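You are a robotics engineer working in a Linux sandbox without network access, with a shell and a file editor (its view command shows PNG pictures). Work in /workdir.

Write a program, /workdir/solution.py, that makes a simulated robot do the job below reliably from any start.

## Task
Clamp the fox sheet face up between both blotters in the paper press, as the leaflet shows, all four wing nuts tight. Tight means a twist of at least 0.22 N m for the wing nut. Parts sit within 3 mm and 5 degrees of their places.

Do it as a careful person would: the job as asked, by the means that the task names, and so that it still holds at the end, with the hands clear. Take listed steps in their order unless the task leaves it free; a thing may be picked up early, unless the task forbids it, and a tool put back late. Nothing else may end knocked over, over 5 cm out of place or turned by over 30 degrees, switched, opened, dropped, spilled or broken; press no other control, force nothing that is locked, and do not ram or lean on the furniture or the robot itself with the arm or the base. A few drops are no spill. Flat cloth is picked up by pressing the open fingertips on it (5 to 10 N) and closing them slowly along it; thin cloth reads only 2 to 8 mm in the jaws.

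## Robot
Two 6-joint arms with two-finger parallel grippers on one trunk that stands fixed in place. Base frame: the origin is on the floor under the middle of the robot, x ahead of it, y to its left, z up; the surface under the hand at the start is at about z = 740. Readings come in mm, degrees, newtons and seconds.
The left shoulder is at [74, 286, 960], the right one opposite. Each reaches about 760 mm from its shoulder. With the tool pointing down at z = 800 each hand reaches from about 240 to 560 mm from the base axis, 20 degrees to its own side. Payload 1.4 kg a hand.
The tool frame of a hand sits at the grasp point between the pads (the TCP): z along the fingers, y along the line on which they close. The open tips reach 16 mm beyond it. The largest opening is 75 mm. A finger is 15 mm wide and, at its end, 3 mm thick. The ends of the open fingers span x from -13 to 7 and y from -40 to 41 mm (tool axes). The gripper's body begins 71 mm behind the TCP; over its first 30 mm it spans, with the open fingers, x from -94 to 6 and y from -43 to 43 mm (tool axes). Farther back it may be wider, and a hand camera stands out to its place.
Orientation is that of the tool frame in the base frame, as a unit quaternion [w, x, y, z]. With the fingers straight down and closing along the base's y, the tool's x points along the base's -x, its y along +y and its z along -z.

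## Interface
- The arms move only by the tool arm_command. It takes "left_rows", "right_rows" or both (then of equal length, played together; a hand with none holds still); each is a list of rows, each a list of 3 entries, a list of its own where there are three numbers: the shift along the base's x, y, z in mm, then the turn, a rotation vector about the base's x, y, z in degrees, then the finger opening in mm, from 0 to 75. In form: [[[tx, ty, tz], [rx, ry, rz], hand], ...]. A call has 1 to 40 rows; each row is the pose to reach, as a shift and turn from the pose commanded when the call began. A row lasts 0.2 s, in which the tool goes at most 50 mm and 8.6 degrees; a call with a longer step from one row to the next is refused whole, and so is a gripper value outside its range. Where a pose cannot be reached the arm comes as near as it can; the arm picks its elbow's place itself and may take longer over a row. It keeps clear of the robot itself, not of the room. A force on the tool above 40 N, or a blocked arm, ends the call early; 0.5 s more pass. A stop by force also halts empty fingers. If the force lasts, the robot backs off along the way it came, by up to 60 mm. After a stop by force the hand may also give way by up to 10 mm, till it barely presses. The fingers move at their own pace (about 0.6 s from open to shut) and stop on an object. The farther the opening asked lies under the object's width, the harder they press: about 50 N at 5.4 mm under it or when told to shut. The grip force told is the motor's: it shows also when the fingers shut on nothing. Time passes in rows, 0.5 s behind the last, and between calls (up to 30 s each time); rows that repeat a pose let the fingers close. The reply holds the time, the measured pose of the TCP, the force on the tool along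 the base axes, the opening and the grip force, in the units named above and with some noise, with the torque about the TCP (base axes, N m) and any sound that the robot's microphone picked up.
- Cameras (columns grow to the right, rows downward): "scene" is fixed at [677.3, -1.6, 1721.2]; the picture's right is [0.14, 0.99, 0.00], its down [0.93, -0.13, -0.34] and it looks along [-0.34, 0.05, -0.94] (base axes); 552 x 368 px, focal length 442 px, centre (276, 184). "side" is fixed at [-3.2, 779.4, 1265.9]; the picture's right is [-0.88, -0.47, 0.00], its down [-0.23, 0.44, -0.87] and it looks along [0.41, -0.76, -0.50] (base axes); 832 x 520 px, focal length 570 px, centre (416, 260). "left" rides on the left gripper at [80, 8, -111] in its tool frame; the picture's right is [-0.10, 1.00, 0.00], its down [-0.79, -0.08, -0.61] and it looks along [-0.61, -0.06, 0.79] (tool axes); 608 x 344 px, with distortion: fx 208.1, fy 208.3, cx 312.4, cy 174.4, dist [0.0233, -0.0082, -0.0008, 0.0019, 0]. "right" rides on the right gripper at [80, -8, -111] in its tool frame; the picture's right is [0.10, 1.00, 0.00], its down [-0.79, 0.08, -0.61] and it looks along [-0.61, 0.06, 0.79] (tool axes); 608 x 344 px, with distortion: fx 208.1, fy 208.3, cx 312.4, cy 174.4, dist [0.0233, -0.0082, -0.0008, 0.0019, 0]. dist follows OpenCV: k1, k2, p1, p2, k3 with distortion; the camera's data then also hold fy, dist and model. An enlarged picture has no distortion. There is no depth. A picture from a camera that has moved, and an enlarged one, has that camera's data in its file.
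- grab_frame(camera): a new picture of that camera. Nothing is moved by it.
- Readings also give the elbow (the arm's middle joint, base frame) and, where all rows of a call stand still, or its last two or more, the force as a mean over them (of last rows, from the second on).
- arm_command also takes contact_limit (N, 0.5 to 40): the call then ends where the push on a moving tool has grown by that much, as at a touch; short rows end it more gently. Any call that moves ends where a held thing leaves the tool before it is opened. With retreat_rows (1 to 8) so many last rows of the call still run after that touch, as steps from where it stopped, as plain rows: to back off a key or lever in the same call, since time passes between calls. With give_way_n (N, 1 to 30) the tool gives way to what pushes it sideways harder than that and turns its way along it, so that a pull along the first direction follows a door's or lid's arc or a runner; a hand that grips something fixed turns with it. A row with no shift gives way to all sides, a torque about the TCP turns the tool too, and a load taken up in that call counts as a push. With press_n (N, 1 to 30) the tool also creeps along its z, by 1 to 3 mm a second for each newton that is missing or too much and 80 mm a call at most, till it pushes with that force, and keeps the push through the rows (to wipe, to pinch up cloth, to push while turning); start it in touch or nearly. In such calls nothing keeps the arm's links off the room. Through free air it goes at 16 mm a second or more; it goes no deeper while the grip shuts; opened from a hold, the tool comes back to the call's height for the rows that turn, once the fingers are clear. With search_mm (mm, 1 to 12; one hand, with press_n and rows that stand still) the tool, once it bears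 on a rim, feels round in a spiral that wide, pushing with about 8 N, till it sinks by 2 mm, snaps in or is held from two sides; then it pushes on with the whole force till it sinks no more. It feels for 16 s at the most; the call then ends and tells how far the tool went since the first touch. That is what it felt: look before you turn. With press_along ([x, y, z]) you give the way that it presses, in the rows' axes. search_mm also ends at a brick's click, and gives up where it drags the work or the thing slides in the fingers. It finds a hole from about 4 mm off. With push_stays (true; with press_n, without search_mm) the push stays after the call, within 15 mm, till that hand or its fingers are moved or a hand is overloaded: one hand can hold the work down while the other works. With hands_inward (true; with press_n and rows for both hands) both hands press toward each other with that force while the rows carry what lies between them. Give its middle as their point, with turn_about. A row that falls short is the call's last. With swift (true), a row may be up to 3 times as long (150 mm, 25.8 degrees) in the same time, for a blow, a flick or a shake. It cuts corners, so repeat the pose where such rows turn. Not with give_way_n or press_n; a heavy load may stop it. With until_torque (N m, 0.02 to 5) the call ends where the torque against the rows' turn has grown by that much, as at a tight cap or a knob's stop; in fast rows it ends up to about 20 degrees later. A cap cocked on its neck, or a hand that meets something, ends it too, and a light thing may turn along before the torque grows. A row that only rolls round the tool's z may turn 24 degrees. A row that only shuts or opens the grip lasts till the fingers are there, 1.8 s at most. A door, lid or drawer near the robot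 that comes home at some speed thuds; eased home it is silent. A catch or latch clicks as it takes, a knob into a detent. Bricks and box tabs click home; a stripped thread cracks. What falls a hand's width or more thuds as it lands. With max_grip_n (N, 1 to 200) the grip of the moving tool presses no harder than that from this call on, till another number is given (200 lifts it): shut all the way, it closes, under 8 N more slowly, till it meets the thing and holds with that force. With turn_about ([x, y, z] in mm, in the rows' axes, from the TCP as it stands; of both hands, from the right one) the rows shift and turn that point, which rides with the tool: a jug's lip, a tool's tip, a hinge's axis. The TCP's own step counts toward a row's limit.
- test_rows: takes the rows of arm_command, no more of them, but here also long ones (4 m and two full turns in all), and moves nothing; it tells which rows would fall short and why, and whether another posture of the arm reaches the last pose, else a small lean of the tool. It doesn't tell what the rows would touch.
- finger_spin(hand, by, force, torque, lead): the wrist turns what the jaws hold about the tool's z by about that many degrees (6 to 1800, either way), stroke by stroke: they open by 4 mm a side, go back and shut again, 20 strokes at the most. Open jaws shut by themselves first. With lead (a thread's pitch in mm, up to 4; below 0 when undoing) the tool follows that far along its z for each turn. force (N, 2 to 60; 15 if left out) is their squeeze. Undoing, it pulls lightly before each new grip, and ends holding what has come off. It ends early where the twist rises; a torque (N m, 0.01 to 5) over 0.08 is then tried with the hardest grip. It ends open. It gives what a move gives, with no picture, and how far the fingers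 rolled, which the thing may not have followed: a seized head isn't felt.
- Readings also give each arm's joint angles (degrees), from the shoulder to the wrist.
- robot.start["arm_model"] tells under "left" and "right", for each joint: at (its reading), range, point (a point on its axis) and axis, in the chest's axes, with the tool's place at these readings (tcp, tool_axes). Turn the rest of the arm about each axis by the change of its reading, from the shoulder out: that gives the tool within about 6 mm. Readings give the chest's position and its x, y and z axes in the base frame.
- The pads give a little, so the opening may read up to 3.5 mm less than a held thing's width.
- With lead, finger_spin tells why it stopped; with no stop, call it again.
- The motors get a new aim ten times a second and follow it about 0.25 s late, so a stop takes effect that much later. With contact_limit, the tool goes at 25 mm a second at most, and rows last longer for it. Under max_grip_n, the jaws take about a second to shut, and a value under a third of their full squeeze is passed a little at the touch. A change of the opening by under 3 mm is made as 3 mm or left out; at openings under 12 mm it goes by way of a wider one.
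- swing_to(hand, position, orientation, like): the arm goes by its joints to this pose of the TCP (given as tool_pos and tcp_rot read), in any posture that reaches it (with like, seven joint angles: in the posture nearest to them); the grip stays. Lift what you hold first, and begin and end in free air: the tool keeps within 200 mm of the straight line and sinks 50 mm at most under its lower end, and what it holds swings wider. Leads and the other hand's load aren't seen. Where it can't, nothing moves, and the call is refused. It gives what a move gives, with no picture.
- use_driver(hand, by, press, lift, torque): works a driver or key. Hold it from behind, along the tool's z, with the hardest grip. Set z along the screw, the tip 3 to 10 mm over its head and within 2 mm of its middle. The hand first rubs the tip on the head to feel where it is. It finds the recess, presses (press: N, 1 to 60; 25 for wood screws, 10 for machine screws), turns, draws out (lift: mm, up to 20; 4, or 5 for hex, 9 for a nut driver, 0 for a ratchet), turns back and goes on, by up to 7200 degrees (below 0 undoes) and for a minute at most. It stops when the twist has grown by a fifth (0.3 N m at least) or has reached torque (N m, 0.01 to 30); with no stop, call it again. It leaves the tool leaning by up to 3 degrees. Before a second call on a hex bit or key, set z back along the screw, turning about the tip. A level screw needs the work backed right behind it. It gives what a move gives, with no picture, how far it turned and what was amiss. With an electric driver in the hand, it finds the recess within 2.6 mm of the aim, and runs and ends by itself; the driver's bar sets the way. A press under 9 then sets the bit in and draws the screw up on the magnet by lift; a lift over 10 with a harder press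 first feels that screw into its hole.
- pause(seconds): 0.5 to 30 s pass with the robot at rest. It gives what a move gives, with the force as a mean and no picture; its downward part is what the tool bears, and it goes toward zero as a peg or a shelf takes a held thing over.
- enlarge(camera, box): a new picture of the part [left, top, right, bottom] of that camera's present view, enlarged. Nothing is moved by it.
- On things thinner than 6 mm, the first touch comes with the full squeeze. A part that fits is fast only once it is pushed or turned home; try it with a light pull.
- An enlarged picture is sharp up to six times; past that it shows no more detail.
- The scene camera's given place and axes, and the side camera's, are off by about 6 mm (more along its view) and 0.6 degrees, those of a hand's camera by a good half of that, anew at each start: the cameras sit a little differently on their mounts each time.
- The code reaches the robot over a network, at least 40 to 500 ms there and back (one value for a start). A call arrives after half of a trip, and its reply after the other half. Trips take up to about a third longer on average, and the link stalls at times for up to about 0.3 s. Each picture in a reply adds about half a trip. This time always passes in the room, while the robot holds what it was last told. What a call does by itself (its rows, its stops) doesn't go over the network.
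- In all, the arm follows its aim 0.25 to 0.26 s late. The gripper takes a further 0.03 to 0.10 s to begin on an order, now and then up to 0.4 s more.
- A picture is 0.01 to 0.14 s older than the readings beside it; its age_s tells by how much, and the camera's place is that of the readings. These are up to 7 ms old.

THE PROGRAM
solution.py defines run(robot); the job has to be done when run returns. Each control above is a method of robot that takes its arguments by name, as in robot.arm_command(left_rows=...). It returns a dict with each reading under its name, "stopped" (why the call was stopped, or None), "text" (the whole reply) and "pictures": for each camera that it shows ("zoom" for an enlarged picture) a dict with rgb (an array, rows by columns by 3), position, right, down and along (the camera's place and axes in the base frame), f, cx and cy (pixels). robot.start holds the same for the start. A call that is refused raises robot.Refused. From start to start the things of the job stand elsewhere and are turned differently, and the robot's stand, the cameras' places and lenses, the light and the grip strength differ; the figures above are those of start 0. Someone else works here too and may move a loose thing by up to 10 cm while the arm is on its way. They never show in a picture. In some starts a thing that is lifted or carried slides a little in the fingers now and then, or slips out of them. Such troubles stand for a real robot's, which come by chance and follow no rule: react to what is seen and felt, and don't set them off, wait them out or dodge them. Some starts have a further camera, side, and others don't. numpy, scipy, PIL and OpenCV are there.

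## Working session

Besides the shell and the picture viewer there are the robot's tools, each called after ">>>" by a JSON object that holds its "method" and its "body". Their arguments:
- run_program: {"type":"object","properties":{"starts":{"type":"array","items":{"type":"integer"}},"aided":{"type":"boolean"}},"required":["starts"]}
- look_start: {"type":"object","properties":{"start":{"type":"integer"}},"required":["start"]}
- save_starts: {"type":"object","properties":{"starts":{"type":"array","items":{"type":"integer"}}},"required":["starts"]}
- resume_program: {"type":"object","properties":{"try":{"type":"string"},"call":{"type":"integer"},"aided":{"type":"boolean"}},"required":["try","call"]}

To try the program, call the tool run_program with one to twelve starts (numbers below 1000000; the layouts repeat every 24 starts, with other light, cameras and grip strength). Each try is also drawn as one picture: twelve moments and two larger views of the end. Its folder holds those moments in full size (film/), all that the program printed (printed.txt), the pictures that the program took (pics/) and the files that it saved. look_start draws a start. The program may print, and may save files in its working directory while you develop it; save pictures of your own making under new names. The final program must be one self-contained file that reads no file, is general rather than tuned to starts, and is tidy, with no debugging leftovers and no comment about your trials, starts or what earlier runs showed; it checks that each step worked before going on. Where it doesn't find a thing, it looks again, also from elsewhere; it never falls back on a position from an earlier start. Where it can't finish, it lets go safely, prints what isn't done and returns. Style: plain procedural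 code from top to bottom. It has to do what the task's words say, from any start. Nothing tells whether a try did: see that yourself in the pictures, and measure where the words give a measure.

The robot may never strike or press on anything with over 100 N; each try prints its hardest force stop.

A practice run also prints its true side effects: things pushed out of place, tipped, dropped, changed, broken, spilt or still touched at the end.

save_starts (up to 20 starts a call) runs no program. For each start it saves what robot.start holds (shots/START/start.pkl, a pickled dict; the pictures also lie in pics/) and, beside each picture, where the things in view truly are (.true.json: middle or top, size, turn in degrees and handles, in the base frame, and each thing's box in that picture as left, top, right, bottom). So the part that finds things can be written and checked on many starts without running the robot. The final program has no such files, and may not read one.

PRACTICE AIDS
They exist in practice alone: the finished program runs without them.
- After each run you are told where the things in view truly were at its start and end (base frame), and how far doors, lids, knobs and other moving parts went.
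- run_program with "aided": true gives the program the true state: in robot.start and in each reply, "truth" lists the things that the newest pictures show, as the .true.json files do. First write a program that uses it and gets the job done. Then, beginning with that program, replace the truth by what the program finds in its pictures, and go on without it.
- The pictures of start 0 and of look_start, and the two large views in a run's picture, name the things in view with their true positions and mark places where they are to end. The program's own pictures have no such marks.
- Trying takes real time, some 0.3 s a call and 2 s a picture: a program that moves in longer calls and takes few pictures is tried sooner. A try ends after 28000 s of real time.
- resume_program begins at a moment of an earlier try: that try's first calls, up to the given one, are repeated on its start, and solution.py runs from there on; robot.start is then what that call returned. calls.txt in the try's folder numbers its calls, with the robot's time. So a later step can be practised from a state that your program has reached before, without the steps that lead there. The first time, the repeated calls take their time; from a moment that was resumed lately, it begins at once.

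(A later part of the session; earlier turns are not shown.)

>>> {"method": "run_program", "body": {"starts": [84,85,86,87,88,89,90,91,92,93,94,95], "aided": true}}

```text
start 84: the program ran to its end; ended at 2225 s after 1109 calls; force stops 0; side effects: none; picture: runs/060_start84/film.png
truly, at the start (base frame, mm): press base middle [458.0, 200.0, 776.0], turned -90.0 degrees; blotter middle [483.0, -58.0, 815.0], turned 90.0 degrees; fox sheet middle [483.0, -11.0, 805.0], turned -90.0 degrees; blotter middle [483.0, -108.0, 815.0], turned 90.0 degrees; press plate middle [478.0, 549.0, 767.0], turned 30.0 degrees; spacer washer middle [532.0, 332.0, 752.0], turned -164.0 degrees; spacer washer middle [422.0, 333.0, 752.0], turned 34.0 degrees; spacer washer middle [311.0, 481.0, 752.0], turned 90.0 degrees; spacer washer middle [282.0, 570.0, 752.0], turned -98.0 degrees; wing nut middle [326.0, 40.0, 758.0], turned 160.0 degrees; wing nut middle [326.0, -22.0, 758.0], turned 175.0 degrees; wing nut middle [326.0, -84.0, 758.0], turned -170.0 degrees; wing nut middle [333.0, -152.0, 756.0], turned 136.0 degrees; press drawing board middle [438.0, 200.0, 744.0], turned -90.0 degrees; sheet holder middle [483.0, -60.0, 762.0], turned -90.0 degrees; leaflet middle [740.0, 233.0, 873.0], turned -89.0 degrees
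truly, at the end (base frame, mm): press base middle [457.0, 202.0, 776.0], turned -90.0 degrees; blotter middle [458.0, 202.0, 771.0], turned -89.0 degrees; fox sheet middle [458.0, 202.0, 772.0], turned -90.0 degrees; blotter middle [459.0, 202.0, 774.0], turned -88.0 degrees; press plate middle [458.0, 201.0, 794.0], turned 90.0 degrees; spacer washer middle [360.0, 127.0, 791.0], turned 83.0 degrees; spacer washer middle [555.0, 277.0, 791.0], turned -43.0 degrees; spacer washer middle [555.0, 127.0, 791.0], turned 26.0 degrees; spacer washer middle [359.0, 276.0, 791.0], turned -166.0 degrees; wing nut middle [359.0, 277.0, 805.0], turned -129.0 degrees; wing nut middle [359.0, 127.0, 805.0], turned 166.0 degrees; wing nut middle [555.0, 277.0, 805.0], turned -103.0 degrees; wing nut middle [555.0, 127.0, 805.0], turned -108.0 degrees; folded shirt middle [403.0, -545.0, 771.0], turned -89.0 degrees; folded shirt middle [413.0, -540.0, 750.0], turned -91.0 degrees
The press is loaded and its four nuts are tight.

start 85: the program ran to its end; ended at 2687 s after 1888 calls; force stops 0; side effects: none; picture: runs/060_start85/film.png
truly, at the start (base frame, mm): press base middle [458.0, 100.0, 776.0], turned -90.0 degrees; blotter middle [483.0, -158.0, 815.0], turned 90.0 degrees; fox sheet middle [483.0, -111.0, 805.0], turned -90.0 degrees; blotter middle [483.0, -208.0, 815.0], turned 90.0 degrees; press plate middle [473.0, 355.0, 767.0], turned -90.0 degrees; spacer washer middle [306.0, 54.0, 752.0], turned -90.0 degrees; spacer washer middle [275.0, 499.0, 749.0], turned -2.0 degrees; spacer washer middle [285.0, 427.0, 752.0], turned -39.0 degrees; spacer washer middle [474.0, 229.0, 752.0], turned 137.0 degrees; wing nut middle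 [337.0, -82.0, 756.0], turned 178.0 degrees; wing nut middle [343.0, -128.0, 756.0], turned -35.0 degrees; wing nut middle [326.0, -184.0, 758.0], turned -170.0 degrees; wing nut middle [326.0, -246.0, 758.0], turned -155.0 degrees; press drawing board middle [438.0, 100.0, 744.0], turned -90.0 degrees; sheet holder middle [483.0, -160.0, 762.0], turned -90.0 degrees; leaflet middle [730.0, 184.0, 873.0], turned -92.0 degrees
truly, at the end (base frame, mm): press base middle [458.0, 102.0, 776.0], turned -89.0 degrees; blotter middle [458.0, 101.0, 771.0], turned -90.0 degrees; fox sheet middle [459.0, 101.0, 772.0], turned -90.0 degrees; blotter middle [459.0, 101.0, 774.0], turned -90.0 degrees; press plate middle [458.0, 102.0, 794.0], turned -89.0 degrees; spacer washer middle [359.0, 175.0, 791.0], turned -157.0 degrees; spacer washer middle [556.0, 28.0, 791.0], turned 174.0 degrees; spacer washer middle [555.0, 178.0, 791.0], turned 9.0 degrees; spacer washer middle [360.0, 26.0, 791.0], turned 16.0 degrees; wing nut middle [555.0, 179.0, 805.0], turned -117.0 degrees; wing nut middle [557.0, 29.0, 805.0], turned 67.0 degrees; wing nut middle [359.0, 176.0, 805.0], turned 18.0 degrees; wing nut middle [361.0, 26.0, 805.0], turned -41.0 degrees; folded shirt middle [403.0, -645.0, 771.0], turned -89.0 degrees; folded shirt middle [413.0, -640.0, 750.0], turned -91.0 degrees
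The press is loaded and its four nuts are tight.

start 86: the program ran to its end; ended at 2194 s after 1144 calls; force stops 0; side effects: none; picture: runs/060_start86/film.png
truly, at the start (base frame, mm): press base middle [508.0, 0.0, 776.0], turned -90.0 degrees; blotter middle [533.0, -258.0, 815.0], turned 90.0 degrees; fox sheet middle [533.0, -211.0, 805.0], turned -90.0 degrees; blotter middle [533.0, -308.0, 815.0], turned 90.0 degrees; press plate middle [549.0, 335.0, 767.0], turned -2.0 degrees; spacer washer middle [329.0, 111.0, 752.0], turned -10.0 degrees; spacer washer middle [392.0, 127.0, 752.0], turned -15.0 degrees; spacer washer middle [446.0, 125.0, 752.0], turned 70.0 degrees; spacer washer middle [371.0, 316.0, 752.0], turned -23.0 degrees; wing nut middle [376.0, -160.0, 758.0], turned 160.0 degrees; wing nut middle [354.0, -243.0, 756.0], turned 154.0 degrees; wing nut middle [376.0, -284.0, 758.0], turned -170.0 degrees; wing nut middle [376.0, -346.0, 758.0], turned -155.0 degrees; sheet holder middle [533.0, -260.0, 762.0], turned -90.0 degrees; press drawing board middle [488.0, 0.0, 744.0], turned -90.0 degrees
truly, at the end (base frame, mm): press base middle [504.0, 1.0, 776.0], turned -92.0 degrees; blotter middle [504.0, 2.0, 771.0], turned -92.0 degrees; fox sheet middle [504.0, 1.0, 772.0], turned -93.0 degrees; blotter middle [506.0, 1.0, 774.0], turned -94.0 degrees; press plate middle [505.0, 2.0, 794.0], turned -92.0 degrees; spacer washer middle [403.0, -70.0, 791.0], turned -24.0 degrees; spacer washer middle [409.0, 80.0, 791.0], turned -119.0 degrees; spacer washer middle [604.0, 72.0, 791.0], turned -6.0 degrees; spacer washer middle [599.0, -77.0, 791.0], turned -135.0 degrees; wing nut middle [605.0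, 72.0, 805.0], turned 61.0 degrees; wing nut middle [409.0, 80.0, 805.0], turned 64.0 degrees; wing nut middle [599.0, -78.0, 805.0], turned -120.0 degrees; wing nut middle [403.0, -70.0, 805.0], turned -24.0 degrees
The press is loaded and its four nuts are tight.

start 87: the program ran to its end; ended at 2393 s after 1666 calls; force stops 0; side effects: none; picture: runs/060_start87/film.png
truly, at the start (base frame, mm): press base middle [508.0, 50.0, 776.0], turned -90.0 degrees; blotter middle [533.0, -208.0, 815.0], turned 90.0 degrees; fox sheet middle [533.0, -161.0, 805.0], turned -90.0 degrees; blotter middle [533.0, -258.0, 815.0], turned 90.0 degrees; press plate middle [523.0, 305.0, 767.0], turned -90.0 degrees; spacer washer middle [415.0, 430.0, 752.0], turned 80.0 degrees; spacer washer middle [370.0, 173.0, 752.0], turned 65.0 degrees; spacer washer middle [335.0, 438.0, 752.0], turned 2.0 degrees; spacer washer middle [477.0, 173.0, 752.0], turned 155.0 degrees; wing nut middle [376.0, -110.0, 758.0], turned 160.0 degrees; wing nut middle [376.0, -172.0, 758.0], turned 175.0 degrees; wing nut middle [376.0, -234.0, 758.0], turned -170.0 degrees; wing nut middle [384.0, -306.0, 756.0], turned -57.0 degrees; sheet holder middle [533.0, -210.0, 762.0], turned -90.0 degrees; press drawing board middle [488.0, 50.0, 744.0], turned -90.0 degrees
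truly, at the end (base frame, mm): press base middle [521.0, 51.0, 776.0], turned -92.0 degrees; blotter middle [520.0, 50.0, 771.0], turned -93.0 degrees; fox sheet middle [521.0, 51.0, 772.0], turned -93.0 degrees; blotter middle [521.0, 49.0, 774.0], turned -91.0 degrees; press plate middle [520.0, 50.0, 794.0], turned -92.0 degrees; spacer washer middle [616.0, -27.0, 791.0], turned 39.0 degrees; spacer washer middle [426.0, 128.0, 791.0], turned -42.0 degrees; spacer washer middle [622.0, 122.0, 791.0], turned -40.0 degrees; spacer washer middle [420.0, -21.0, 791.0], turned 20.0 degrees; wing nut middle [621.0, 122.0, 805.0], turned -110.0 degrees; wing nut middle [425.0, 129.0, 805.0], turned -102.0 degrees; wing nut middle [420.0, -21.0, 805.0], turned -40.0 degrees; wing nut middle [616.0, -28.0, 805.0], turned -136.0 degrees
The press is loaded and its four nuts are tight.

start 88: the program ran to its end; ended at 2042 s after 1053 calls; force stops 0; side effects: none; picture: runs/060_start88/film.png
truly, at the start (base frame, mm): press base middle [458.0, 50.0, 776.0], turned -90.0 degrees; blotter middle [483.0, -208.0, 815.0], turned 90.0 degrees; fox sheet middle [483.0, -161.0, 805.0], turned -90.0 degrees; blotter middle [483.0, -258.0, 815.0], turned 90.0 degrees; press plate middle [510.0, 300.0, 767.0], turned 3.0 degrees; spacer washer middle [273.0, 221.0, 749.0], turned -74.0 degrees; spacer washer middle [311.0, 273.0, 752.0], turned 90.0 degrees; spacer washer middle [320.0, 448.0, 750.0], turned -138.0 degrees; spacer washer middle [286.0, 394.0, 752.0], turned -94.0 degrees; wing nut middle [326.0, -110.0, 758.0], turned 160.0 degrees; wing nut middle [326.0, -172.0, 758.0], turned 175.0 degrees; wing nut middle [326.0, -234.0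, 758.0], turned -170.0 degrees; wing nut middle [326.0, -296.0, 758.0], turned -155.0 degrees; press drawing board middle [438.0, 50.0, 744.0], turned -90.0 degrees; sheet holder middle [483.0, -210.0, 762.0], turned -90.0 degrees; leaflet middle [751.0, 135.0, 873.0], turned -92.0 degrees
truly, at the end (base frame, mm): press base middle [460.0, 52.0, 776.0], turned -90.0 degrees; blotter middle [461.0, 53.0, 771.0], turned -90.0 degrees; fox sheet middle [462.0, 51.0, 772.0], turned -89.0 degrees; blotter middle [461.0, 51.0, 774.0], turned -90.0 degrees; press plate middle [460.0, 52.0, 794.0], turned -90.0 degrees; spacer washer middle [558.0, 127.0, 791.0], turned -91.0 degrees; spacer washer middle [361.0, 127.0, 791.0], turned 78.0 degrees; spacer washer middle [558.0, -22.0, 791.0], turned 101.0 degrees; spacer washer middle [362.0, -23.0, 791.0], turned -169.0 degrees; wing nut middle [557.0, 128.0, 805.0], turned -131.0 degrees; wing nut middle [361.0, 127.0, 805.0], turned -169.0 degrees; wing nut middle [558.0, -22.0, 805.0], turned 67.0 degrees; wing nut middle [362.0, -23.0, 805.0], turned -45.0 degrees; folded shirt middle [403.0, -695.0, 771.0], turned -89.0 degrees; folded shirt middle [413.0, -691.0, 750.0], turned -91.0 degrees
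The press is loaded and its four nuts are tight.

start 89: the program ran to its end; ended at 1939 s after 1157 calls; force stops 0; side effects: none; picture: runs/060_start89/film.png
truly, at the start (base frame, mm): press base middle [508.0, 100.0, 776.0], turned -90.0 degrees; blotter middle [533.0, -158.0, 815.0], turned 90.0 degrees; fox sheet middle [533.0, -111.0, 805.0], turned -90.0 degrees; blotter middle [533.0, -208.0, 815.0], turned 90.0 degrees; press plate middle [523.0, 355.0, 767.0], turned -90.0 degrees; spacer washer middle [529.0, 234.0, 752.0], turned -180.0 degrees; spacer washer middle [463.0, 485.0, 752.0], turned -31.0 degrees; spacer washer middle [370.0, 222.0, 752.0], turned -111.0 degrees; spacer washer middle [332.0, 363.0, 752.0], turned 3.0 degrees; wing nut middle [376.0, -60.0, 758.0], turned 160.0 degrees; wing nut middle [389.0, -133.0, 756.0], turned -134.0 degrees; wing nut middle [367.0, -174.0, 756.0], turned -5.0 degrees; wing nut middle [376.0, -246.0, 758.0], turned -155.0 degrees; press drawing board middle [488.0, 100.0, 744.0], turned -90.0 degrees; folded shirt middle [453.0, -645.0, 771.0], turned -89.0 degrees; folded shirt middle [463.0, -641.0, 750.0], turned -91.0 degrees
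truly, at the end (base frame, mm): press base middle [508.0, 103.0, 775.0], turned -92.0 degrees; blotter middle [508.0, 103.0, 770.0], turned -91.0 degrees; fox sheet middle [508.0, 103.0, 771.0], turned -92.0 degrees; blotter middle [507.0, 103.0, 773.0], turned -94.0 degrees; press plate middle [507.0, 103.0, 793.0], turned -92.0 degrees; spacer washer middle [407.0, 32.0, 789.0], turned 73.0 degrees; spacer washer middle [608.0, 175.0, 791.0], turned -58.0 degrees; spacer washer middle [412.0, 182.0, 788.0], turned 150.0 degrees; spacer washer middle [603.0, 25.0, 791.0], turned -21.0 degrees; wing nut middle [608.0, 175.0, 805.0], turned -164.0 degrees; wing nut middle [412.0, 181.0, 803.0], turned 39.0 degrees; wing nut middle [603.0, 25.0, 805.0], turned 67.0 degrees; wing nut middle [408.0, 31.0, 803.0], turned -44.0 degrees
The press is loaded and its four nuts are tight.

start 90: the program ran to its end; ended at 1954 s after 1214 calls; force stops 0; side effects: none; picture: runs/060_start90/film.png
truly, at the start (base frame, mm): press base middle [508.0, 150.0, 776.0], turned -90.0 degrees; blotter middle [533.0, -108.0, 815.0], turned 90.0 degrees; fox sheet middle [533.0, -61.0, 805.0], turned -90.0 degrees; blotter middle [533.0, -158.0, 815.0], turned 90.0 degrees; press plate middle [523.0, 405.0, 767.0], turned -90.0 degrees; spacer washer middle [342.0, 367.0, 752.0], turned -121.0 degrees; spacer washer middle [503.0, 537.0, 752.0], turned 112.0 degrees; spacer washer middle [324.0, 220.0, 750.0], turned -84.0 degrees; spacer washer middle [393.0, 529.0, 752.0], turned -25.0 degrees; wing nut middle [378.0, 5.0, 756.0], turned 72.0 degrees; wing nut middle [376.0, -72.0, 758.0], turned 175.0 degrees; wing nut middle [376.0, -134.0,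 758.0], turned -170.0 degrees; wing nut middle [376.0, -196.0, 758.0], turned -155.0 degrees; press drawing board middle [488.0, 150.0, 744.0], turned -90.0 degrees; folded shirt middle [453.0, -595.0, 771.0], turned -89.0 degrees; folded shirt middle [463.0, -591.0, 750.0], turned -91.0 degrees
truly, at the end (base frame, mm): press base middle [516.0, 154.0, 775.0], turned -94.0 degrees; blotter middle [516.0, 154.0, 770.0], turned -94.0 degrees; fox sheet middle [517.0, 153.0, 771.0], turned -93.0 degrees; blotter middle [516.0, 154.0, 773.0], turned -93.0 degrees; press plate middle [516.0, 154.0, 793.0], turned -94.0 degrees; spacer washer middle [618.0, 222.0, 791.0], turned -139.0 degrees; spacer washer middle [413.0, 86.0, 788.0], turned 49.0 degrees; spacer washer middle [609.0, 73.0, 791.0], turned -53.0 degrees; spacer washer middle [423.0, 235.0, 788.0], turned -83.0 degrees; wing nut middle [423.0, 235.0, 803.0], turned -135.0 degrees; wing nut middle [619.0, 222.0, 805.0], turned -140.0 degrees; wing nut middle [608.0, 72.0, 805.0], turned -144.0 degrees; wing nut middle [413.0, 86.0, 803.0], turned -59.0 degrees; folded shirt middle [453.0, -595.0, 771.0], turned -89.0 degrees
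The press is loaded and its four nuts are tight.

start 91: the program ran to its end; ended at 1933 s after 1489 calls; force stops 0; side effects: none; picture: runs/060_start91/film.png
truly, at the start (base frame, mm): press base middle [458.0, 50.0, 776.0], turned -90.0 degrees; blotter middle [483.0, -208.0, 815.0], turned 90.0 degrees; fox sheet middle [483.0, -161.0, 805.0], turned -90.0 degrees; blotter middle [483.0, -258.0, 815.0], turned 90.0 degrees; press plate middle [519.0, 295.0, 767.0], turned 2.0 degrees; spacer washer middle [386.0, 428.0, 752.0], turned 63.0 degrees; spacer washer middle [303.0, 426.0, 752.0], turned 31.0 degrees; spacer washer middle [341.0, 184.0, 752.0], turned -142.0 degrees; spacer washer middle [275.0, 193.0, 750.0], turned 136.0 degrees; wing nut middle [326.0, -110.0, 758.0], turned 160.0 degrees; wing nut middle [326.0, -172.0, 758.0], turned 175.0 degrees; wing nut middle [326.0, -234.0, 758.0], turned -170.0 degrees; wing nut middle [312.0, -315.0, 756.0], turned -179.0 degrees; sheet holder middle [483.0, -210.0, 762.0], turned -90.0 degrees; press drawing board middle [438.0, 50.0, 744.0], turned -90.0 degrees
truly, at the end (base frame, mm): press base middle [347.0, 143.0, 775.0], turned -93.0 degrees; blotter middle [347.0, 143.0, 770.0], turned -94.0 degrees; fox sheet middle [347.0, 143.0, 771.0], turned -94.0 degrees; blotter middle [348.0, 143.0, 773.0], turned -94.0 degrees; press plate middle [347.0, 143.0, 793.0], turned 87.0 degrees; spacer washer middle [449.0, 212.0, 791.0], turned 26.0 degrees; spacer washer middle [253.0, 223.0, 789.0], turned 60.0 degrees; spacer washer middle [245.0, 74.0, 788.0], turned 94.0 degrees; spacer washer middle [441.0, 63.0, 791.0], turned 97.0 degrees; wing nut middle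 [449.0, 212.0, 807.0], turned 91.0 degrees; wing nut middle [441.0, 62.0, 806.0], turned 70.0 degrees; wing nut middle [245.0, 73.0, 804.0], turned -109.0 degrees; wing nut middle [462.0, 309.0, 758.0], turned -173.0 degrees; folded shirt middle [403.0, -695.0, 771.0], turned -89.0 degrees; folded shirt middle [413.0, -690.0, 750.0], turned -91.0 degrees
A part shifted in the fingers as it was set down.
Not done: putting on the nuts, tightening the nuts, sliding the press back to its place (a part is not where it was seen).

start 92: the program ran to its end; ended at 1914 s after 1212 calls; force stops 1, the hardest at 40 N; side effects: none; picture: runs/060_start92/film.png
truly, at the start (base frame, mm): press base middle [466.0, 19.0, 776.0], turned -89.0 degrees; blotter middle [483.0, -208.0, 815.0], turned 90.0 degrees; fox sheet middle [483.0, -161.0, 805.0], turned -90.0 degrees; blotter middle [483.0, -258.0, 815.0], turned 90.0 degrees; press plate middle [481.0, 369.0, 767.0], turned -176.0 degrees; spacer washer middle [274.0, 245.0, 750.0], turned 97.0 degrees; spacer washer middle [493.0, 209.0, 752.0], turned 146.0 degrees; spacer washer middle [447.0, 212.0, 752.0], turned -120.0 degrees; spacer washer middle [326.0, 214.0, 752.0], turned 163.0 degrees; wing nut middle [326.0, -110.0, 758.0], turned 160.0 degrees; wing nut middle [326.0, -172.0, 758.0], turned 175.0 degrees; wing nut middle [309.0, -216.0, 756.0], turned -65.0 degrees; wing nut middle [328.0, -280.0, 756.0], turned -84.0 degrees; press drawing board middle [438.0, 50.0, 744.0], turned -90.0 degrees; folded shirt middle [403.0, -695.0, 771.0], turned -89.0 degrees; folded shirt middle [413.0, -690.0, 750.0], turned -91.0 degrees
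truly, at the end (base frame, mm): press base middle [469.0, 15.0, 776.0], turned -91.0 degrees; blotter middle [469.0, 16.0, 771.0], turned -89.0 degrees; fox sheet middle [470.0, 14.0, 772.0], turned -91.0 degrees; blotter middle [470.0, 15.0, 774.0], turned -90.0 degrees; press plate middle [470.0, 15.0, 794.0], turned 89.0 degrees; spacer washer middle [566.0, -60.0, 791.0], turned 123.0 degrees; spacer washer middle [371.0, -59.0, 791.0], turned 94.0 degrees; spacer washer middle [371.0, 91.0, 791.0], turned -146.0 degrees; spacer washer middle [567.0, 88.0, 791.0], turned 179.0 degrees; wing nut middle [568.0, 89.0, 805.0], turned -134.0 degrees; wing nut middle [370.0, -59.0, 805.0], turned -17.0 degrees; wing nut middle [566.0, -61.0, 805.0], turned 77.0 degrees; wing nut middle [372.0, 91.0, 805.0], turned 85.0 degrees; folded shirt middle [403.0, -695.0, 771.0], turned -89.0 degrees
The press is loaded and its four nuts are tight.

start 93: the program ran to its end; ended at 2117 s after 1268 calls; force stops 0; side effects: none; picture: runs/060_start93/film.png
truly, at the start (base frame, mm): press base middle [558.0, 50.0, 776.0], turned -90.0 degrees; blotter middle [583.0, -208.0, 815.0], turned 90.0 degrees; fox sheet middle [583.0, -161.0, 805.0], turned -90.0 degrees; blotter middle [583.0, -258.0, 815.0], turned 90.0 degrees; press plate middle [540.0, 258.0, 767.0], turned 92.0 degrees; spacer washer middle [469.0, 449.0, 750.0], turned -118.0 degrees; spacer washer middle [396.0, 437.0, 752.0], turned 159.0 degrees; spacer washer middle [397.0, 74.0, 752.0], turned 99.0 degrees; spacer washer middle [530.0, 449.0, 750.0], turned -57.0 degrees; wing nut middle [426.0, -110.0, 758.0], turned 160.0 degrees; wing nut middle [425.0, -189.0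, 756.0], turned 91.0 degrees; wing nut middle [426.0, -234.0, 758.0], turned -170.0 degrees; wing nut middle [426.0, -296.0, 758.0], turned -155.0 degrees; sheet holder middle [583.0, -210.0, 762.0], turned -90.0 degrees; press drawing board middle [538.0, 50.0, 744.0], turned -90.0 degrees
truly, at the end (base frame, mm): press base middle [566.0, 50.0, 775.0], turned -93.0 degrees; blotter middle [566.0, 50.0, 770.0], turned -94.0 degrees; fox sheet middle [566.0, 49.0, 771.0], turned -93.0 degrees; blotter middle [566.0, 49.0, 773.0], turned -93.0 degrees; press plate middle [565.0, 50.0, 793.0], turned 87.0 degrees; spacer washer middle [668.0, 120.0, 791.0], turned 142.0 degrees; spacer washer middle [472.0, 130.0, 789.0], turned 84.0 degrees; spacer washer middle [464.0, -19.0, 789.0], turned -7.0 degrees; spacer washer middle [660.0, -29.0, 791.0], turned -162.0 degrees; wing nut middle [667.0, 120.0, 805.0], turned -102.0 degrees; wing nut middle [471.0, 130.0, 803.0], turned 146.0 degrees; wing nut middle [464.0, -20.0, 803.0], turned -132.0 degrees; wing nut middle [659.0, -30.0, 805.0], turned -147.0 degrees
A part shifted in the fingers as it was set down.
The press is loaded and its four nuts are tight.

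start 94: the program ran to its end; ended at 2117 s after 1428 calls; force stops 0; side effects: none; picture: runs/060_start94/film.png
truly, at the start (base frame, mm): press base middle [433.0, 144.0, 776.0], turned 179.0 degrees; blotter middle [483.0, -108.0, 815.0], turned 90.0 degrees; fox sheet middle [483.0, -61.0, 805.0], turned -90.0 degrees; blotter middle [483.0, -158.0, 815.0], turned 90.0 degrees; press plate middle [498.0, 431.0, 767.0], turned -170.0 degrees; spacer washer middle [325.0, 481.0, 752.0], turned -121.0 degrees; spacer washer middle [351.0, 336.0, 752.0], turned 56.0 degrees; spacer washer middle [300.0, 223.0, 752.0], turned -87.0 degrees; spacer washer middle [274.0, 388.0, 750.0], turned 90.0 degrees; wing nut middle [334.0, -39.0, 756.0], turned -6.0 degrees; wing nut middle [326.0, -72.0, 758.0], turned 175.0 degrees; wing nut middle [326.0, -134.0, 758.0], turned -170.0 degrees; wing nut middle [326.0, -180.0, 756.0], turned -162.0 degrees; press drawing board middle [438.0, 150.0, 744.0], turned -90.0 degrees; sheet holder middle [483.0, -110.0, 762.0], turned -90.0 degrees; leaflet middle [732.0, 149.0, 873.0], turned -90.0 degrees
truly, at the end (base frame, mm): press base middle [434.0, 149.0, 776.0], turned 179.0 degrees; blotter middle [434.0, 149.0, 771.0], turned 180.0 degrees; fox sheet middle [434.0, 149.0, 772.0], turned 178.0 degrees; blotter middle [436.0, 150.0, 774.0], turned 179.0 degrees; press plate middle [434.0, 148.0, 794.0], turned -1.0 degrees; spacer washer middle [510.0, 245.0, 791.0], turned -168.0 degrees; spacer washer middle [357.0, 51.0, 791.0], turned 11.0 degrees; spacer washer middle [360.0, 247.0, 791.0], turned 38.0 degrees; spacer washer middle [507.0, 49.0, 791.0], turned 80.0 degrees;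 wing nut middle [357.0, 52.0, 805.0], turned 20.0 degrees; wing nut middle [507.0, 50.0, 805.0], turned -120.0 degrees; wing nut middle [360.0, 248.0, 805.0], turned -173.0 degrees; wing nut middle [510.0, 246.0, 805.0], turned 63.0 degrees; folded shirt middle [403.0, -595.0, 771.0], turned -89.0 degrees; folded shirt middle [413.0, -591.0, 750.0], turned -91.0 degrees
The press is loaded and its four nuts are tight.

start 95: the program ran to its end; ended at 1953 s after 1163 calls; force stops 0; side effects: none; picture: runs/060_start95/film.png
truly, at the start (base frame, mm): press base middle [532.0, 166.0, 776.0], turned 75.0 degrees; blotter middle [583.0, -108.0, 815.0], turned 90.0 degrees; fox sheet middle [583.0, -61.0, 805.0], turned -90.0 degrees; blotter middle [583.0, -158.0, 815.0], turned 90.0 degrees; press plate middle [573.0, 405.0, 767.0], turned -90.0 degrees; spacer washer middle [392.0, 496.0, 752.0], turned 5.0 degrees; spacer washer middle [461.0, 531.0, 752.0], turned -157.0 degrees; spacer washer middle [405.0, 366.0, 752.0], turned -55.0 degrees; spacer washer middle [417.0, 419.0, 752.0], turned 179.0 degrees; wing nut middle [426.0, -10.0, 758.0], turned 160.0 degrees; wing nut middle [426.0, -72.0, 758.0], turned 175.0 degrees; wing nut middle [426.0, -134.0, 758.0], turned -170.0 degrees; wing nut middle [442.0, -212.0, 756.0], turned 35.0 degrees; folded shirt middle [503.0, -594.0, 771.0], turned -89.0 degrees; folded shirt middle [513.0, -590.0, 750.0], turned -91.0 degrees; press drawing board middle [538.0, 150.0, 744.0], turned -90.0 degrees
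truly, at the end (base frame, mm): press base middle [532.0, 173.0, 775.0], turned 75.0 degrees; blotter middle [532.0, 172.0, 770.0], turned -105.0 degrees; fox sheet middle [532.0, 173.0, 771.0], turned -105.0 degrees; blotter middle [532.0, 175.0, 773.0], turned -106.0 degrees; press plate middle [532.0, 173.0, 793.0], turned -105.0 degrees; spacer washer middle [607.0, 74.0, 791.0], turned -48.0 degrees; spacer washer middle [458.0, 271.0, 788.0], turned 170.0 degrees; spacer washer middle [418.0, 126.0, 788.0], turned -105.0 degrees; spacer washer middle [647.0, 219.0, 791.0], turned 141.0 degrees; wing nut middle [418.0, 126.0, 802.0], turned 165.0 degrees; wing nut middle [457.0, 271.0, 803.0], turned -131.0 degrees; wing nut middle [607.0, 75.0, 805.0], turned 175.0 degrees; wing nut middle [646.0, 220.0, 805.0], turned 79.0 degrees
A part shifted in the fingers as it was set down.
The press is loaded and its four nuts are tight.
```

```bash
cd /workdir; for s in 84 85 86 87 88 89 90 91 92 93 94 95; do echo "== $s"; grep -h -E "TROUBLE" runs/060_start$s/log.txt | cut -c1-140 | head -14; done; grep -h -E "MOVE|NUT |TROUBLE|TOW" runs/060_start91/log.txt | cut -c1-170 | tail -32
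```

```text
== 84
== 85
[493 #389] TROUBLE put_washers Trouble('the fingers did not get down beside the part')
[525 #431] TROUBLE put_washers Trouble('the fingers did not get down beside the part')
[643 #542] TROUBLE put_washers Trouble('a washer or a nut does not go on its stud')
[773 #661] TROUBLE put_washers Trouble('a washer or a nut does not go on its stud')
[884 #760] TROUBLE put_washers Trouble('a washer or a nut does not go on its stud')
[1003 #871] TROUBLE put_washers Trouble('a washer or a nut does not go on its stud')
[1130 #987] TROUBLE put_washers Trouble('a washer or a nut does not go on its stud')
[1257 #1106] TROUBLE put_washers Trouble('a washer or a nut does not go on its stud')
[1840 #1448] TROUBLE put_nuts Trouble('the fingers did not close on the part as they should')
== 86
[702 #475] TROUBLE put_washers Slip('the arm was stopped: stopped in row 5 (left hand): the held thing left the tool; the commanded pose is 
== 87
[1384 #957] TROUBLE put_nuts Trouble('a part is not where it was seen')
[1404 #977] TROUBLE put_nuts Trouble('a part is not where it was seen')
[1424 #997] TROUBLE put_nuts Trouble('a part is not where it was seen')
[1466 #1037] TROUBLE put_nuts Trouble('no hand can move a loose part to a better place')
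[1486 #1057] TROUBLE put_nuts Trouble('a part is not where it was seen')
[1571 #1133] TROUBLE put_nuts Trouble('a part is not where it was seen')
[1621 #1179] TROUBLE put_nuts Trouble('the fingers did not close on the part as they should')
[1665 #1217] TROUBLE put_nuts Trouble('a part is not where it was seen')
[1769 #1312] TROUBLE put_nuts Trouble('no hand can move a loose part to a better place')
== 88
[1395 #751] TROUBLE put_nuts Trouble('a part is not where it was seen')
== 89
== 90
[1700 #1047] TROUBLE tighten_nuts Trouble('a nut does not stand on its stud as it should')
== 91
[1008 #749] TROUBLE put_nuts Trouble('a stud is not where it was seen')
[1342 #951] TROUBLE put_nuts Trouble('a stud is not where it was seen')
[1430 #1027] TROUBLE put_nuts Trouble('a stud is not where it was seen')
[1471 #1065] TROUBLE put_nuts Trouble('a part is not where it was seen')
[1504 #1096] TROUBLE put_nuts Trouble('a part is not where it was seen')
[1538 #1127] TROUBLE put_nuts Trouble('a part is not where it was seen')
[1572 #1158] TROUBLE put_nuts Trouble('a part is not where it was seen')
[1654 #1227] TROUBLE put_nuts Trouble('a stud is not where it was seen')
[1730 #1300] TROUBLE put_nuts Trouble('a stud is not where it was seen')
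[1782 #1358] TROUBLE put_nuts Trouble('a stud is not where it was seen')
[1858 #1422] TROUBLE put_nuts Trouble('a part is not where it was seen')
[1888 #1452] TROUBLE put_nuts Trouble('a part is not where it was seen')
[1925 #1487] TROUBLE put_nuts Trouble('a part is not where it was seen')
== 92
[472 #397] TROUBLE put_washers Trouble('a part is not where it was seen')
[1256 #854] TROUBLE put_nuts Trouble('the fingers did not close on the part as they should')
== 93
[1994 #1181] TROUBLE tighten_nuts Trouble('a nut does not stand on its stud as it should')
== 94
[524 #438] TROUBLE put_washers Trouble('the fingers did not get down beside the part')
[556 #480] TROUBLE put_washers Trouble('the fingers did not get down beside the part')
[577 #505] TROUBLE put_washers Trouble('a part is not where it was seen')
[606 #541] TROUBLE put_washers Trouble('the fingers did not get down beside the part')
[633 #575] TROUBLE put_washers Trouble('the fingers did not get down beside the part')
[666 #611] TROUBLE put_washers Trouble('the fingers did not close on the part as they should')
[694 #639] TROUBLE put_washers Trouble('a part is not where it was seen')
[713 #663] TROUBLE put_washers Trouble('a part is not where it was seen')
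[1359 #1032] TROUBLE put_nuts Trouble('the fingers did not close on the part as they should')
== 95
[795 #640] NUT left [ 335.32 -122.47  747.6 ] 180 0
[958 #712] MOVE right [ 335.85 -184.38  747.56] 0.73 (0, 5) 5 [396.18 -25.23 765.56]
[986 #734] NUT left [397.4  -24.69 749.12] 0 1
[1008 #749] TROUBLE put_nuts Trouble('a stud is not where it was seen')
[1075 #809] NUT left [389.07 295.   747.92] 0 3
[1273 #903] MOVE right [ 326.18 -337.03  755.62] 89.37 (180, 41) -28 [ 340.17 -240.57  771.03]
[1302 #920] MOVE right [ 341.45 -240.12  748.1 ] 1.19 (0, 5) 5 [395.96 -25.17 765.62]
[1321 #937] NUT left [398.8  -23.54 748.9 ] 0 1
[1342 #951] TROUBLE put_nuts Trouble('a stud is not where it was seen')
[1408 #1010] NUT left [388.99 295.14 748.01] 0 1
[1430 #1027] TROUBLE put_nuts Trouble('a stud is not where it was seen')
[1462 #1062] MOVE left [238.07  19.75 740.16] 1.98 (210, 9, 0) 9 [392.84 334.72 766.  ]
[1471 #1065] TROUBLE put_nuts Trouble('a part is not where it was seen')
[1495 #1093] MOVE left [238.1   19.61 740.17] 2.77 (210, -13, 0) -13 [396.43 335.08 766.18]
[1504 #1096] TROUBLE put_nuts Trouble('a part is not where it was seen')
[1529 #1124] MOVE left [238.13  19.72 740.08] 1.90 (210, -2, 0) -2 [394.57 334.96 765.44]
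[1538 #1127] TROUBLE put_nuts Trouble('a part is not where it was seen')
[1563 #1155] MOVE left [238.08  19.75 740.14] 1.66 (210, -13, -5) -13 [401.21 335.63 766.03]
[1572 #1158] TROUBLE put_nuts Trouble('a part is not where it was seen')
[1632 #1210] NUT left [389.01 294.98 747.99] 0 1
[1654 #1227] TROUBLE put_nuts Trouble('a stud is not where it was seen')
[1694 #1272] MOVE left [384.07 299.19 747.04] 1.27 (90, 9, 0) 9 [392.72 334.94 765.9 ]
[1716 #1288] NUT left [391.38 336.36 748.92] 180 1
[1730 #1300] TROUBLE put_nuts Trouble('a stud is not where it was seen')
[1768 #1345] NUT left [385.72 338.12 747.45] 0 1
[1782 #1358] TROUBLE put_nuts Trouble('a stud is not where it was seen')
[1848 #1417] NUT left [390.28 334.28 748.1 ] 0 1
[1858 #1422] TROUBLE put_nuts Trouble('a part is not where it was seen')
[1879 #1449] MOVE left [237.99  19.73 740.11] 1.96 (195, 9, 0) 9 [392.68 334.54 766.  ]
[1888 #1452] TROUBLE put_nuts Trouble('a part is not where it was seen')
[1914 #1484] MOVE left [238.03  19.65 740.13] 1.70 (195, 9, 5) 9 [387.84 334.33 765.96]
[1925 #1487] TROUBLE put_nuts Trouble('a part is not where it was seen')
```

View /workdir/runs/060_start89/film.png

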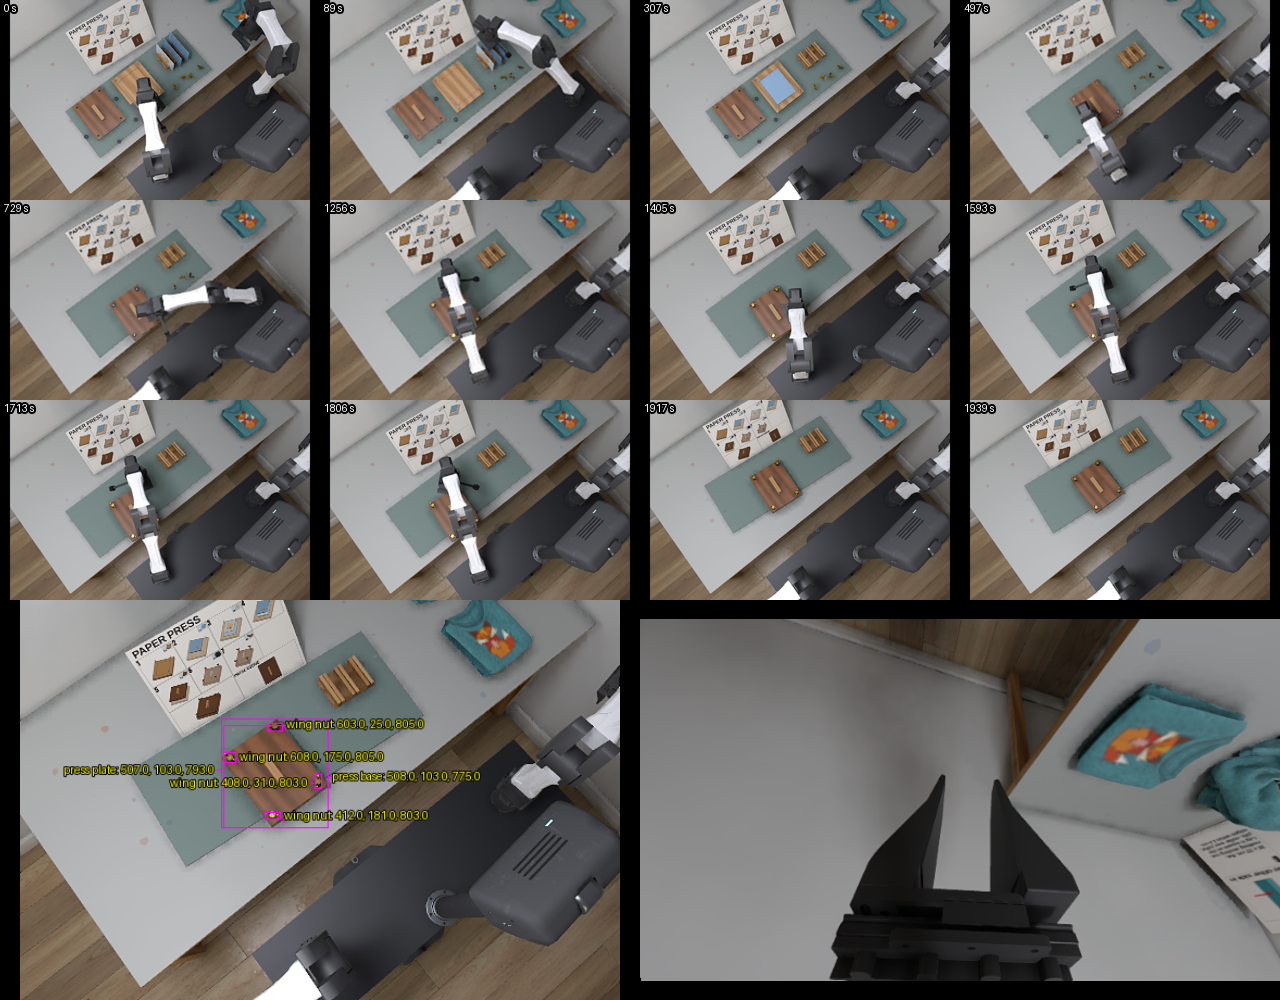

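```bash
cd /workdir && grep -n -E "_stud |_hold |TROUBLE|NUT |lined|touch" runs/060_start91/log.txt | awk -F'[][ ]' '$2>960' | cut -c1-190 | head -50; cat mm.py
```

```text
570:[986 #734] NUT left [397.4  -24.69 749.12] 0 1
578:[1008 #749] 234_hold [ 2.44 -0.04 17.78] 0.93 [ 1.93 -0.06 18.56] 0.92 -0.07 0.94
579:[1008 #749] 235_stud [-24.09 -11.32  -0.01] 0.34
580:[1008 #749] TROUBLE put_nuts Trouble('a stud is not where it was seen')
615:[1075 #809] NUT left [389.07 295.   747.92] 0 3
623:[1095 #823] 261_hold [ 0.23  0.11 17.78] 0.85 [-0.32  0.12 18.56] 0.88 2.11 0.95
624:[1095 #823] 262_stud [ -1.7  -13.2   -0.08] 0.58
627:[1097 #826] 263_hold [ 0.23  0.13 17.78] 1.00 [-0.13  0.13 18.31] 0.99 0.74 1.00
628:[1097 #826] 264_stud [ 0.12 -0.64  0.02] 0.53
629:[1097 #826] lined [-0.19  0.96] 7.08
636:[1103 #832] 265_hold [ 0.2   0.17 17.78] 0.99 [-0.27  0.13 18.48] 0.99 0.76 0.96
637:[1103 #832] 266_stud [ 0.26  0.12 -0.02] 0.55
638:[1103 #832] lined [ 0.16 -0.29] 7.43
639:[1105 #833] touch [-0.48  0.05 -2.41] [-1.3  0.9  3.2]
695:[1321 #937] NUT left [398.8  -23.54 748.9 ] 0 1
703:[1342 #951] 283_hold [ 2.    0.04 17.78] 0.94 [ 1.1   0.   19.31] 0.97 1.27 0.98
704:[1342 #951] 284_stud [-20.55 -10.17   0.01] 0.23
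705:[1342 #951] TROUBLE put_nuts Trouble('a stud is not where it was seen')
739:[1408 #1010] NUT left [388.99 295.14 748.01] 0 1
747:[1430 #1027] 309_hold [ 0.41  0.13 17.78] 0.95 [-0.72  0.1  19.71] 0.97 1.37 0.96
748:[1430 #1027] 310_stud [-20.52  -9.3   -0.  ] 0.24
749:[1430 #1027] TROUBLE put_nuts Trouble('a stud is not where it was seen')
771:[1471 #1065] TROUBLE put_nuts Trouble('a part is not where it was seen')
790:[1504 #1096] TROUBLE put_nuts Trouble('a part is not where it was seen')
809:[1538 #1127] TROUBLE put_nuts Trouble('a part is not where it was seen')
828:[1572 #1158] TROUBLE put_nuts Trouble('a part is not where it was seen')
859:[1632 #1210] NUT left [389.01 294.98 747.99] 0 1
867:[1654 #1227] 387_hold [-0.52  0.14 17.78] 0.97 [-1.34  0.14 19.  ] 0.97 1.24 0.97
868:[1654 #1227] 388_stud [-21.35 -11.37   0.01] 0.25
869:[1654 #1227] TROUBLE put_nuts Trouble('a stud is not where it was seen')
904:[1716 #1288] NUT left [391.38 336.36 748.92] 180 1
911:[1730 #1300] 413_hold [ 2.28  0.04 17.78] 0.94 [ 2.17  0.04 17.94] 0.95 -0.29 0.95
912:[1730 #1300] 414_stud [ -2.39 -25.44   0.02] 0.17
913:[1730 #1300] TROUBLE put_nuts Trouble('a stud is not where it was seen')
939:[1768 #1345] NUT left [385.72 338.12 747.45] 0 1
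946:[1782 #1358] 436_hold [ 1.49  0.14 17.78] 0.98 [ 1.65  0.16 17.53] 0.98 -0.87 0.96
947:[1782 #1358] 437_stud [ -2.82 -27.06  -0.01] 0.23
948:[1782 #1358] TROUBLE put_nuts Trouble('a stud is not where it was seen')
982:[1848 #1417] NUT left [390.28 334.28 748.1 ] 0 1
986:[1858 #1422] TROUBLE put_nuts Trouble('a part is not where it was seen')
1006:[1888 #1452] TROUBLE put_nuts Trouble('a part is not where it was seen')
1029:[1925 #1487] TROUBLE put_nuts Trouble('a part is not where it was seen')
import sys,cv2,numpy as np
# usage: mm.py ncols scale files...
nc=int(sys.argv[1]); sc=float(sys.argv[2])
ims=[]
for f in sys.argv[3:]:
    im=cv2.imread(f)
    if im is None: print('missing',f); continue
    if sc!=1: im=cv2.resize(im,None,fx=sc,fy=sc,interpolation=cv2.INTER_AREA if sc<1 else cv2.INTER_CUBIC)
    cv2.putText(im,f.split('/')[-1][:-4],(3,14),0,0.45,(0,255,255),1); ims.append(im)
H=max(i.shape[0] for i in ims);W=max(i.shape[1] for i in ims)
ims=[cv2.copyMakeBorder(i,0,H-i.shape[0],0,W-i.shape[1],0) for i in ims]
while len(ims)%nc: ims.append(ims[0]*0)
cv2.imwrite('/workdir/pics/m.png',np.vstack([np.hstack(ims[i:i+nc]) for i in range(0,len(ims),nc)]))
```

```bash
cd /workdir && d=runs/060_start91/dbg; python3 mm.py 3 0.8 $d/235_stud.jpg $d/262_stud.jpg $d/284_stud.jpg $d/414_stud.jpg $d/437_stud.jpg $(ls $d/*_look.jpg | tail -1); grep -E "TOW|TRUE|_press|_plate " runs/060_start91/log.txt | awk -F'[][ ]' '$2>500' | cut -c1-200 | head -20; sed -n 750,772p runs/060_start91/log.txt | cut -c1-160
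```

```text
[514 #467] 165_plate [466.  46. 762.] 0.75
[547 #498] 179_plate [466.  46. 762.] 0.75
[547 #509] TOW left 1 [-90.  90.   0.] [-94.04  84.87   0.     0.     0.    -3.03] 12.00
[581 #526] 191_press [-2.27 -0.74 -0.   -0.   -0.   -1.  ] 0.77
[581 #527] TRUE [347.0, 141.0] -93.00 [('otter', [0.0, 1.0, -5.0], 0.0, 1), ('otter', [1.0, 0.0, -2.0], -1.0, 1), ('plate', [0.0, 0.0, 18.0], 1.0, 1)]
[604 #549] TRUE [347.0, 141.0] -93.00 [('otter', [0.0, 1.0, -5.0], 0.0, 1), ('otter', [1.0, 0.0, -2.0], -1.0, 1), ('plate', [0.0, 0.0, 18.0], 1.0, 1), ('asher', [102.0, 70.0, 16.0], -60.0, 1), ('asher
[795 #640] TRUE [346.0, 141.0] -93.00 [('otter', [0.0, 1.0, -5.0], 0.0, 1), ('otter', [1.0, 0.0, -2.0], -1.0, 1), ('sheet', [1.0, 0.0, -4.0], 0.0, 1)]
[958 #712] TRUE [347.0, 142.0] -93.00 [('otter', [0.0, 1.0, -5.0], -1.0, 1), ('otter', [0.0, 0.0, -2.0], -1.0, 1), ('sheet', [0.0, 0.0, -4.0], -1.0, 1)]
[1029 #767] 237_plate [380. 120. 762.] 0.36
[1029 #768] 238_plate [232. 146. 762.] 0.43
[1029 #769] 239_plate [ 428. -232.  762.] 0.43
[1029 #771] 240_plate [380. 120. 762.] 0.35
[1029 #772] 241_plate [232. 146. 762.] 0.42
[1029 #773] 242_plate [ 430. -232.  762.] 0.44
[1039 #777] 243_plate [386. 122. 762.] 0.34
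[1039 #778] 244_plate [254. 194. 762.] 0.25
[1039 #779] 245_plate [224. 486. 762.] 0.15
[1050 #785] 246_plate [392. 140. 762.] 0.41
[1050 #786] 247_plate [ 530. -230.  762.] 0.12
[1050 #787] 248_plate [258.  72. 762.] 0.14
[1430 #1027] snapshot trouble1027
[1435 #1031] regain left False [ 0.05  0.12  0.38 -0.   -0.03 -0.05]
[1441 #1034] bear 1.11 [-1.5  0.2  6.3]
[1444 #1037] 311_look [-2.28  5.42 -0.14  0.91  0.44 -0.14] 0.95
[1449 #1042] regain left False [-1.01 -0.35 -0.8   0.    0.13 -0.17]
[1452 #1045] 312_plate [380. 118. 762.] 0.35
[1452 #1046] 313_plate [232. 146. 762.] 0.43
[1452 #1047] 314_plate [ 548. -230.  762.] 0.35
[1452 #1049] 315_plate [380. 118. 762.] 0.35
[1452 #1050] 316_plate [232. 146. 762.] 0.44
[1452 #1051] 317_plate [ 550. -230.  762.] 0.21
[1458 #1052] regain left False [ 0.6  -0.07 -0.6  -0.06 -0.02 -0.11]
[1462 #1055] 318_plate [384. 122. 762.] 0.60
[1462 #1056] 319_census 0 0.45
[1462 #1057] 320_census 2 1.00
[1462 #1058] 321_census 1 0.02
[1462 #1059] 322_census 3 0.36
[1462 #1062] 323_small [242.  12.] 0.23 [238.07  19.75 740.16] 1.98 0.60
[1462 #1062] MOVE left [238.07  19.75 740.16] 1.98 (210, 9, 0) 9 [392.84 334.72 766.  ]
[1468 #1063] regain left False [-0.03 -0.67 -0.71 -0.12  0.04 -0.03]
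[1471 #1065] 324_look [ -8.1  -15.09  20.01  57.57 169.2   -1.38] 0.16
[1471 #1065] TROUBLE put_nuts Trouble('a part is not where it was seen')
[1471 #1065] snapshot trouble1065
```

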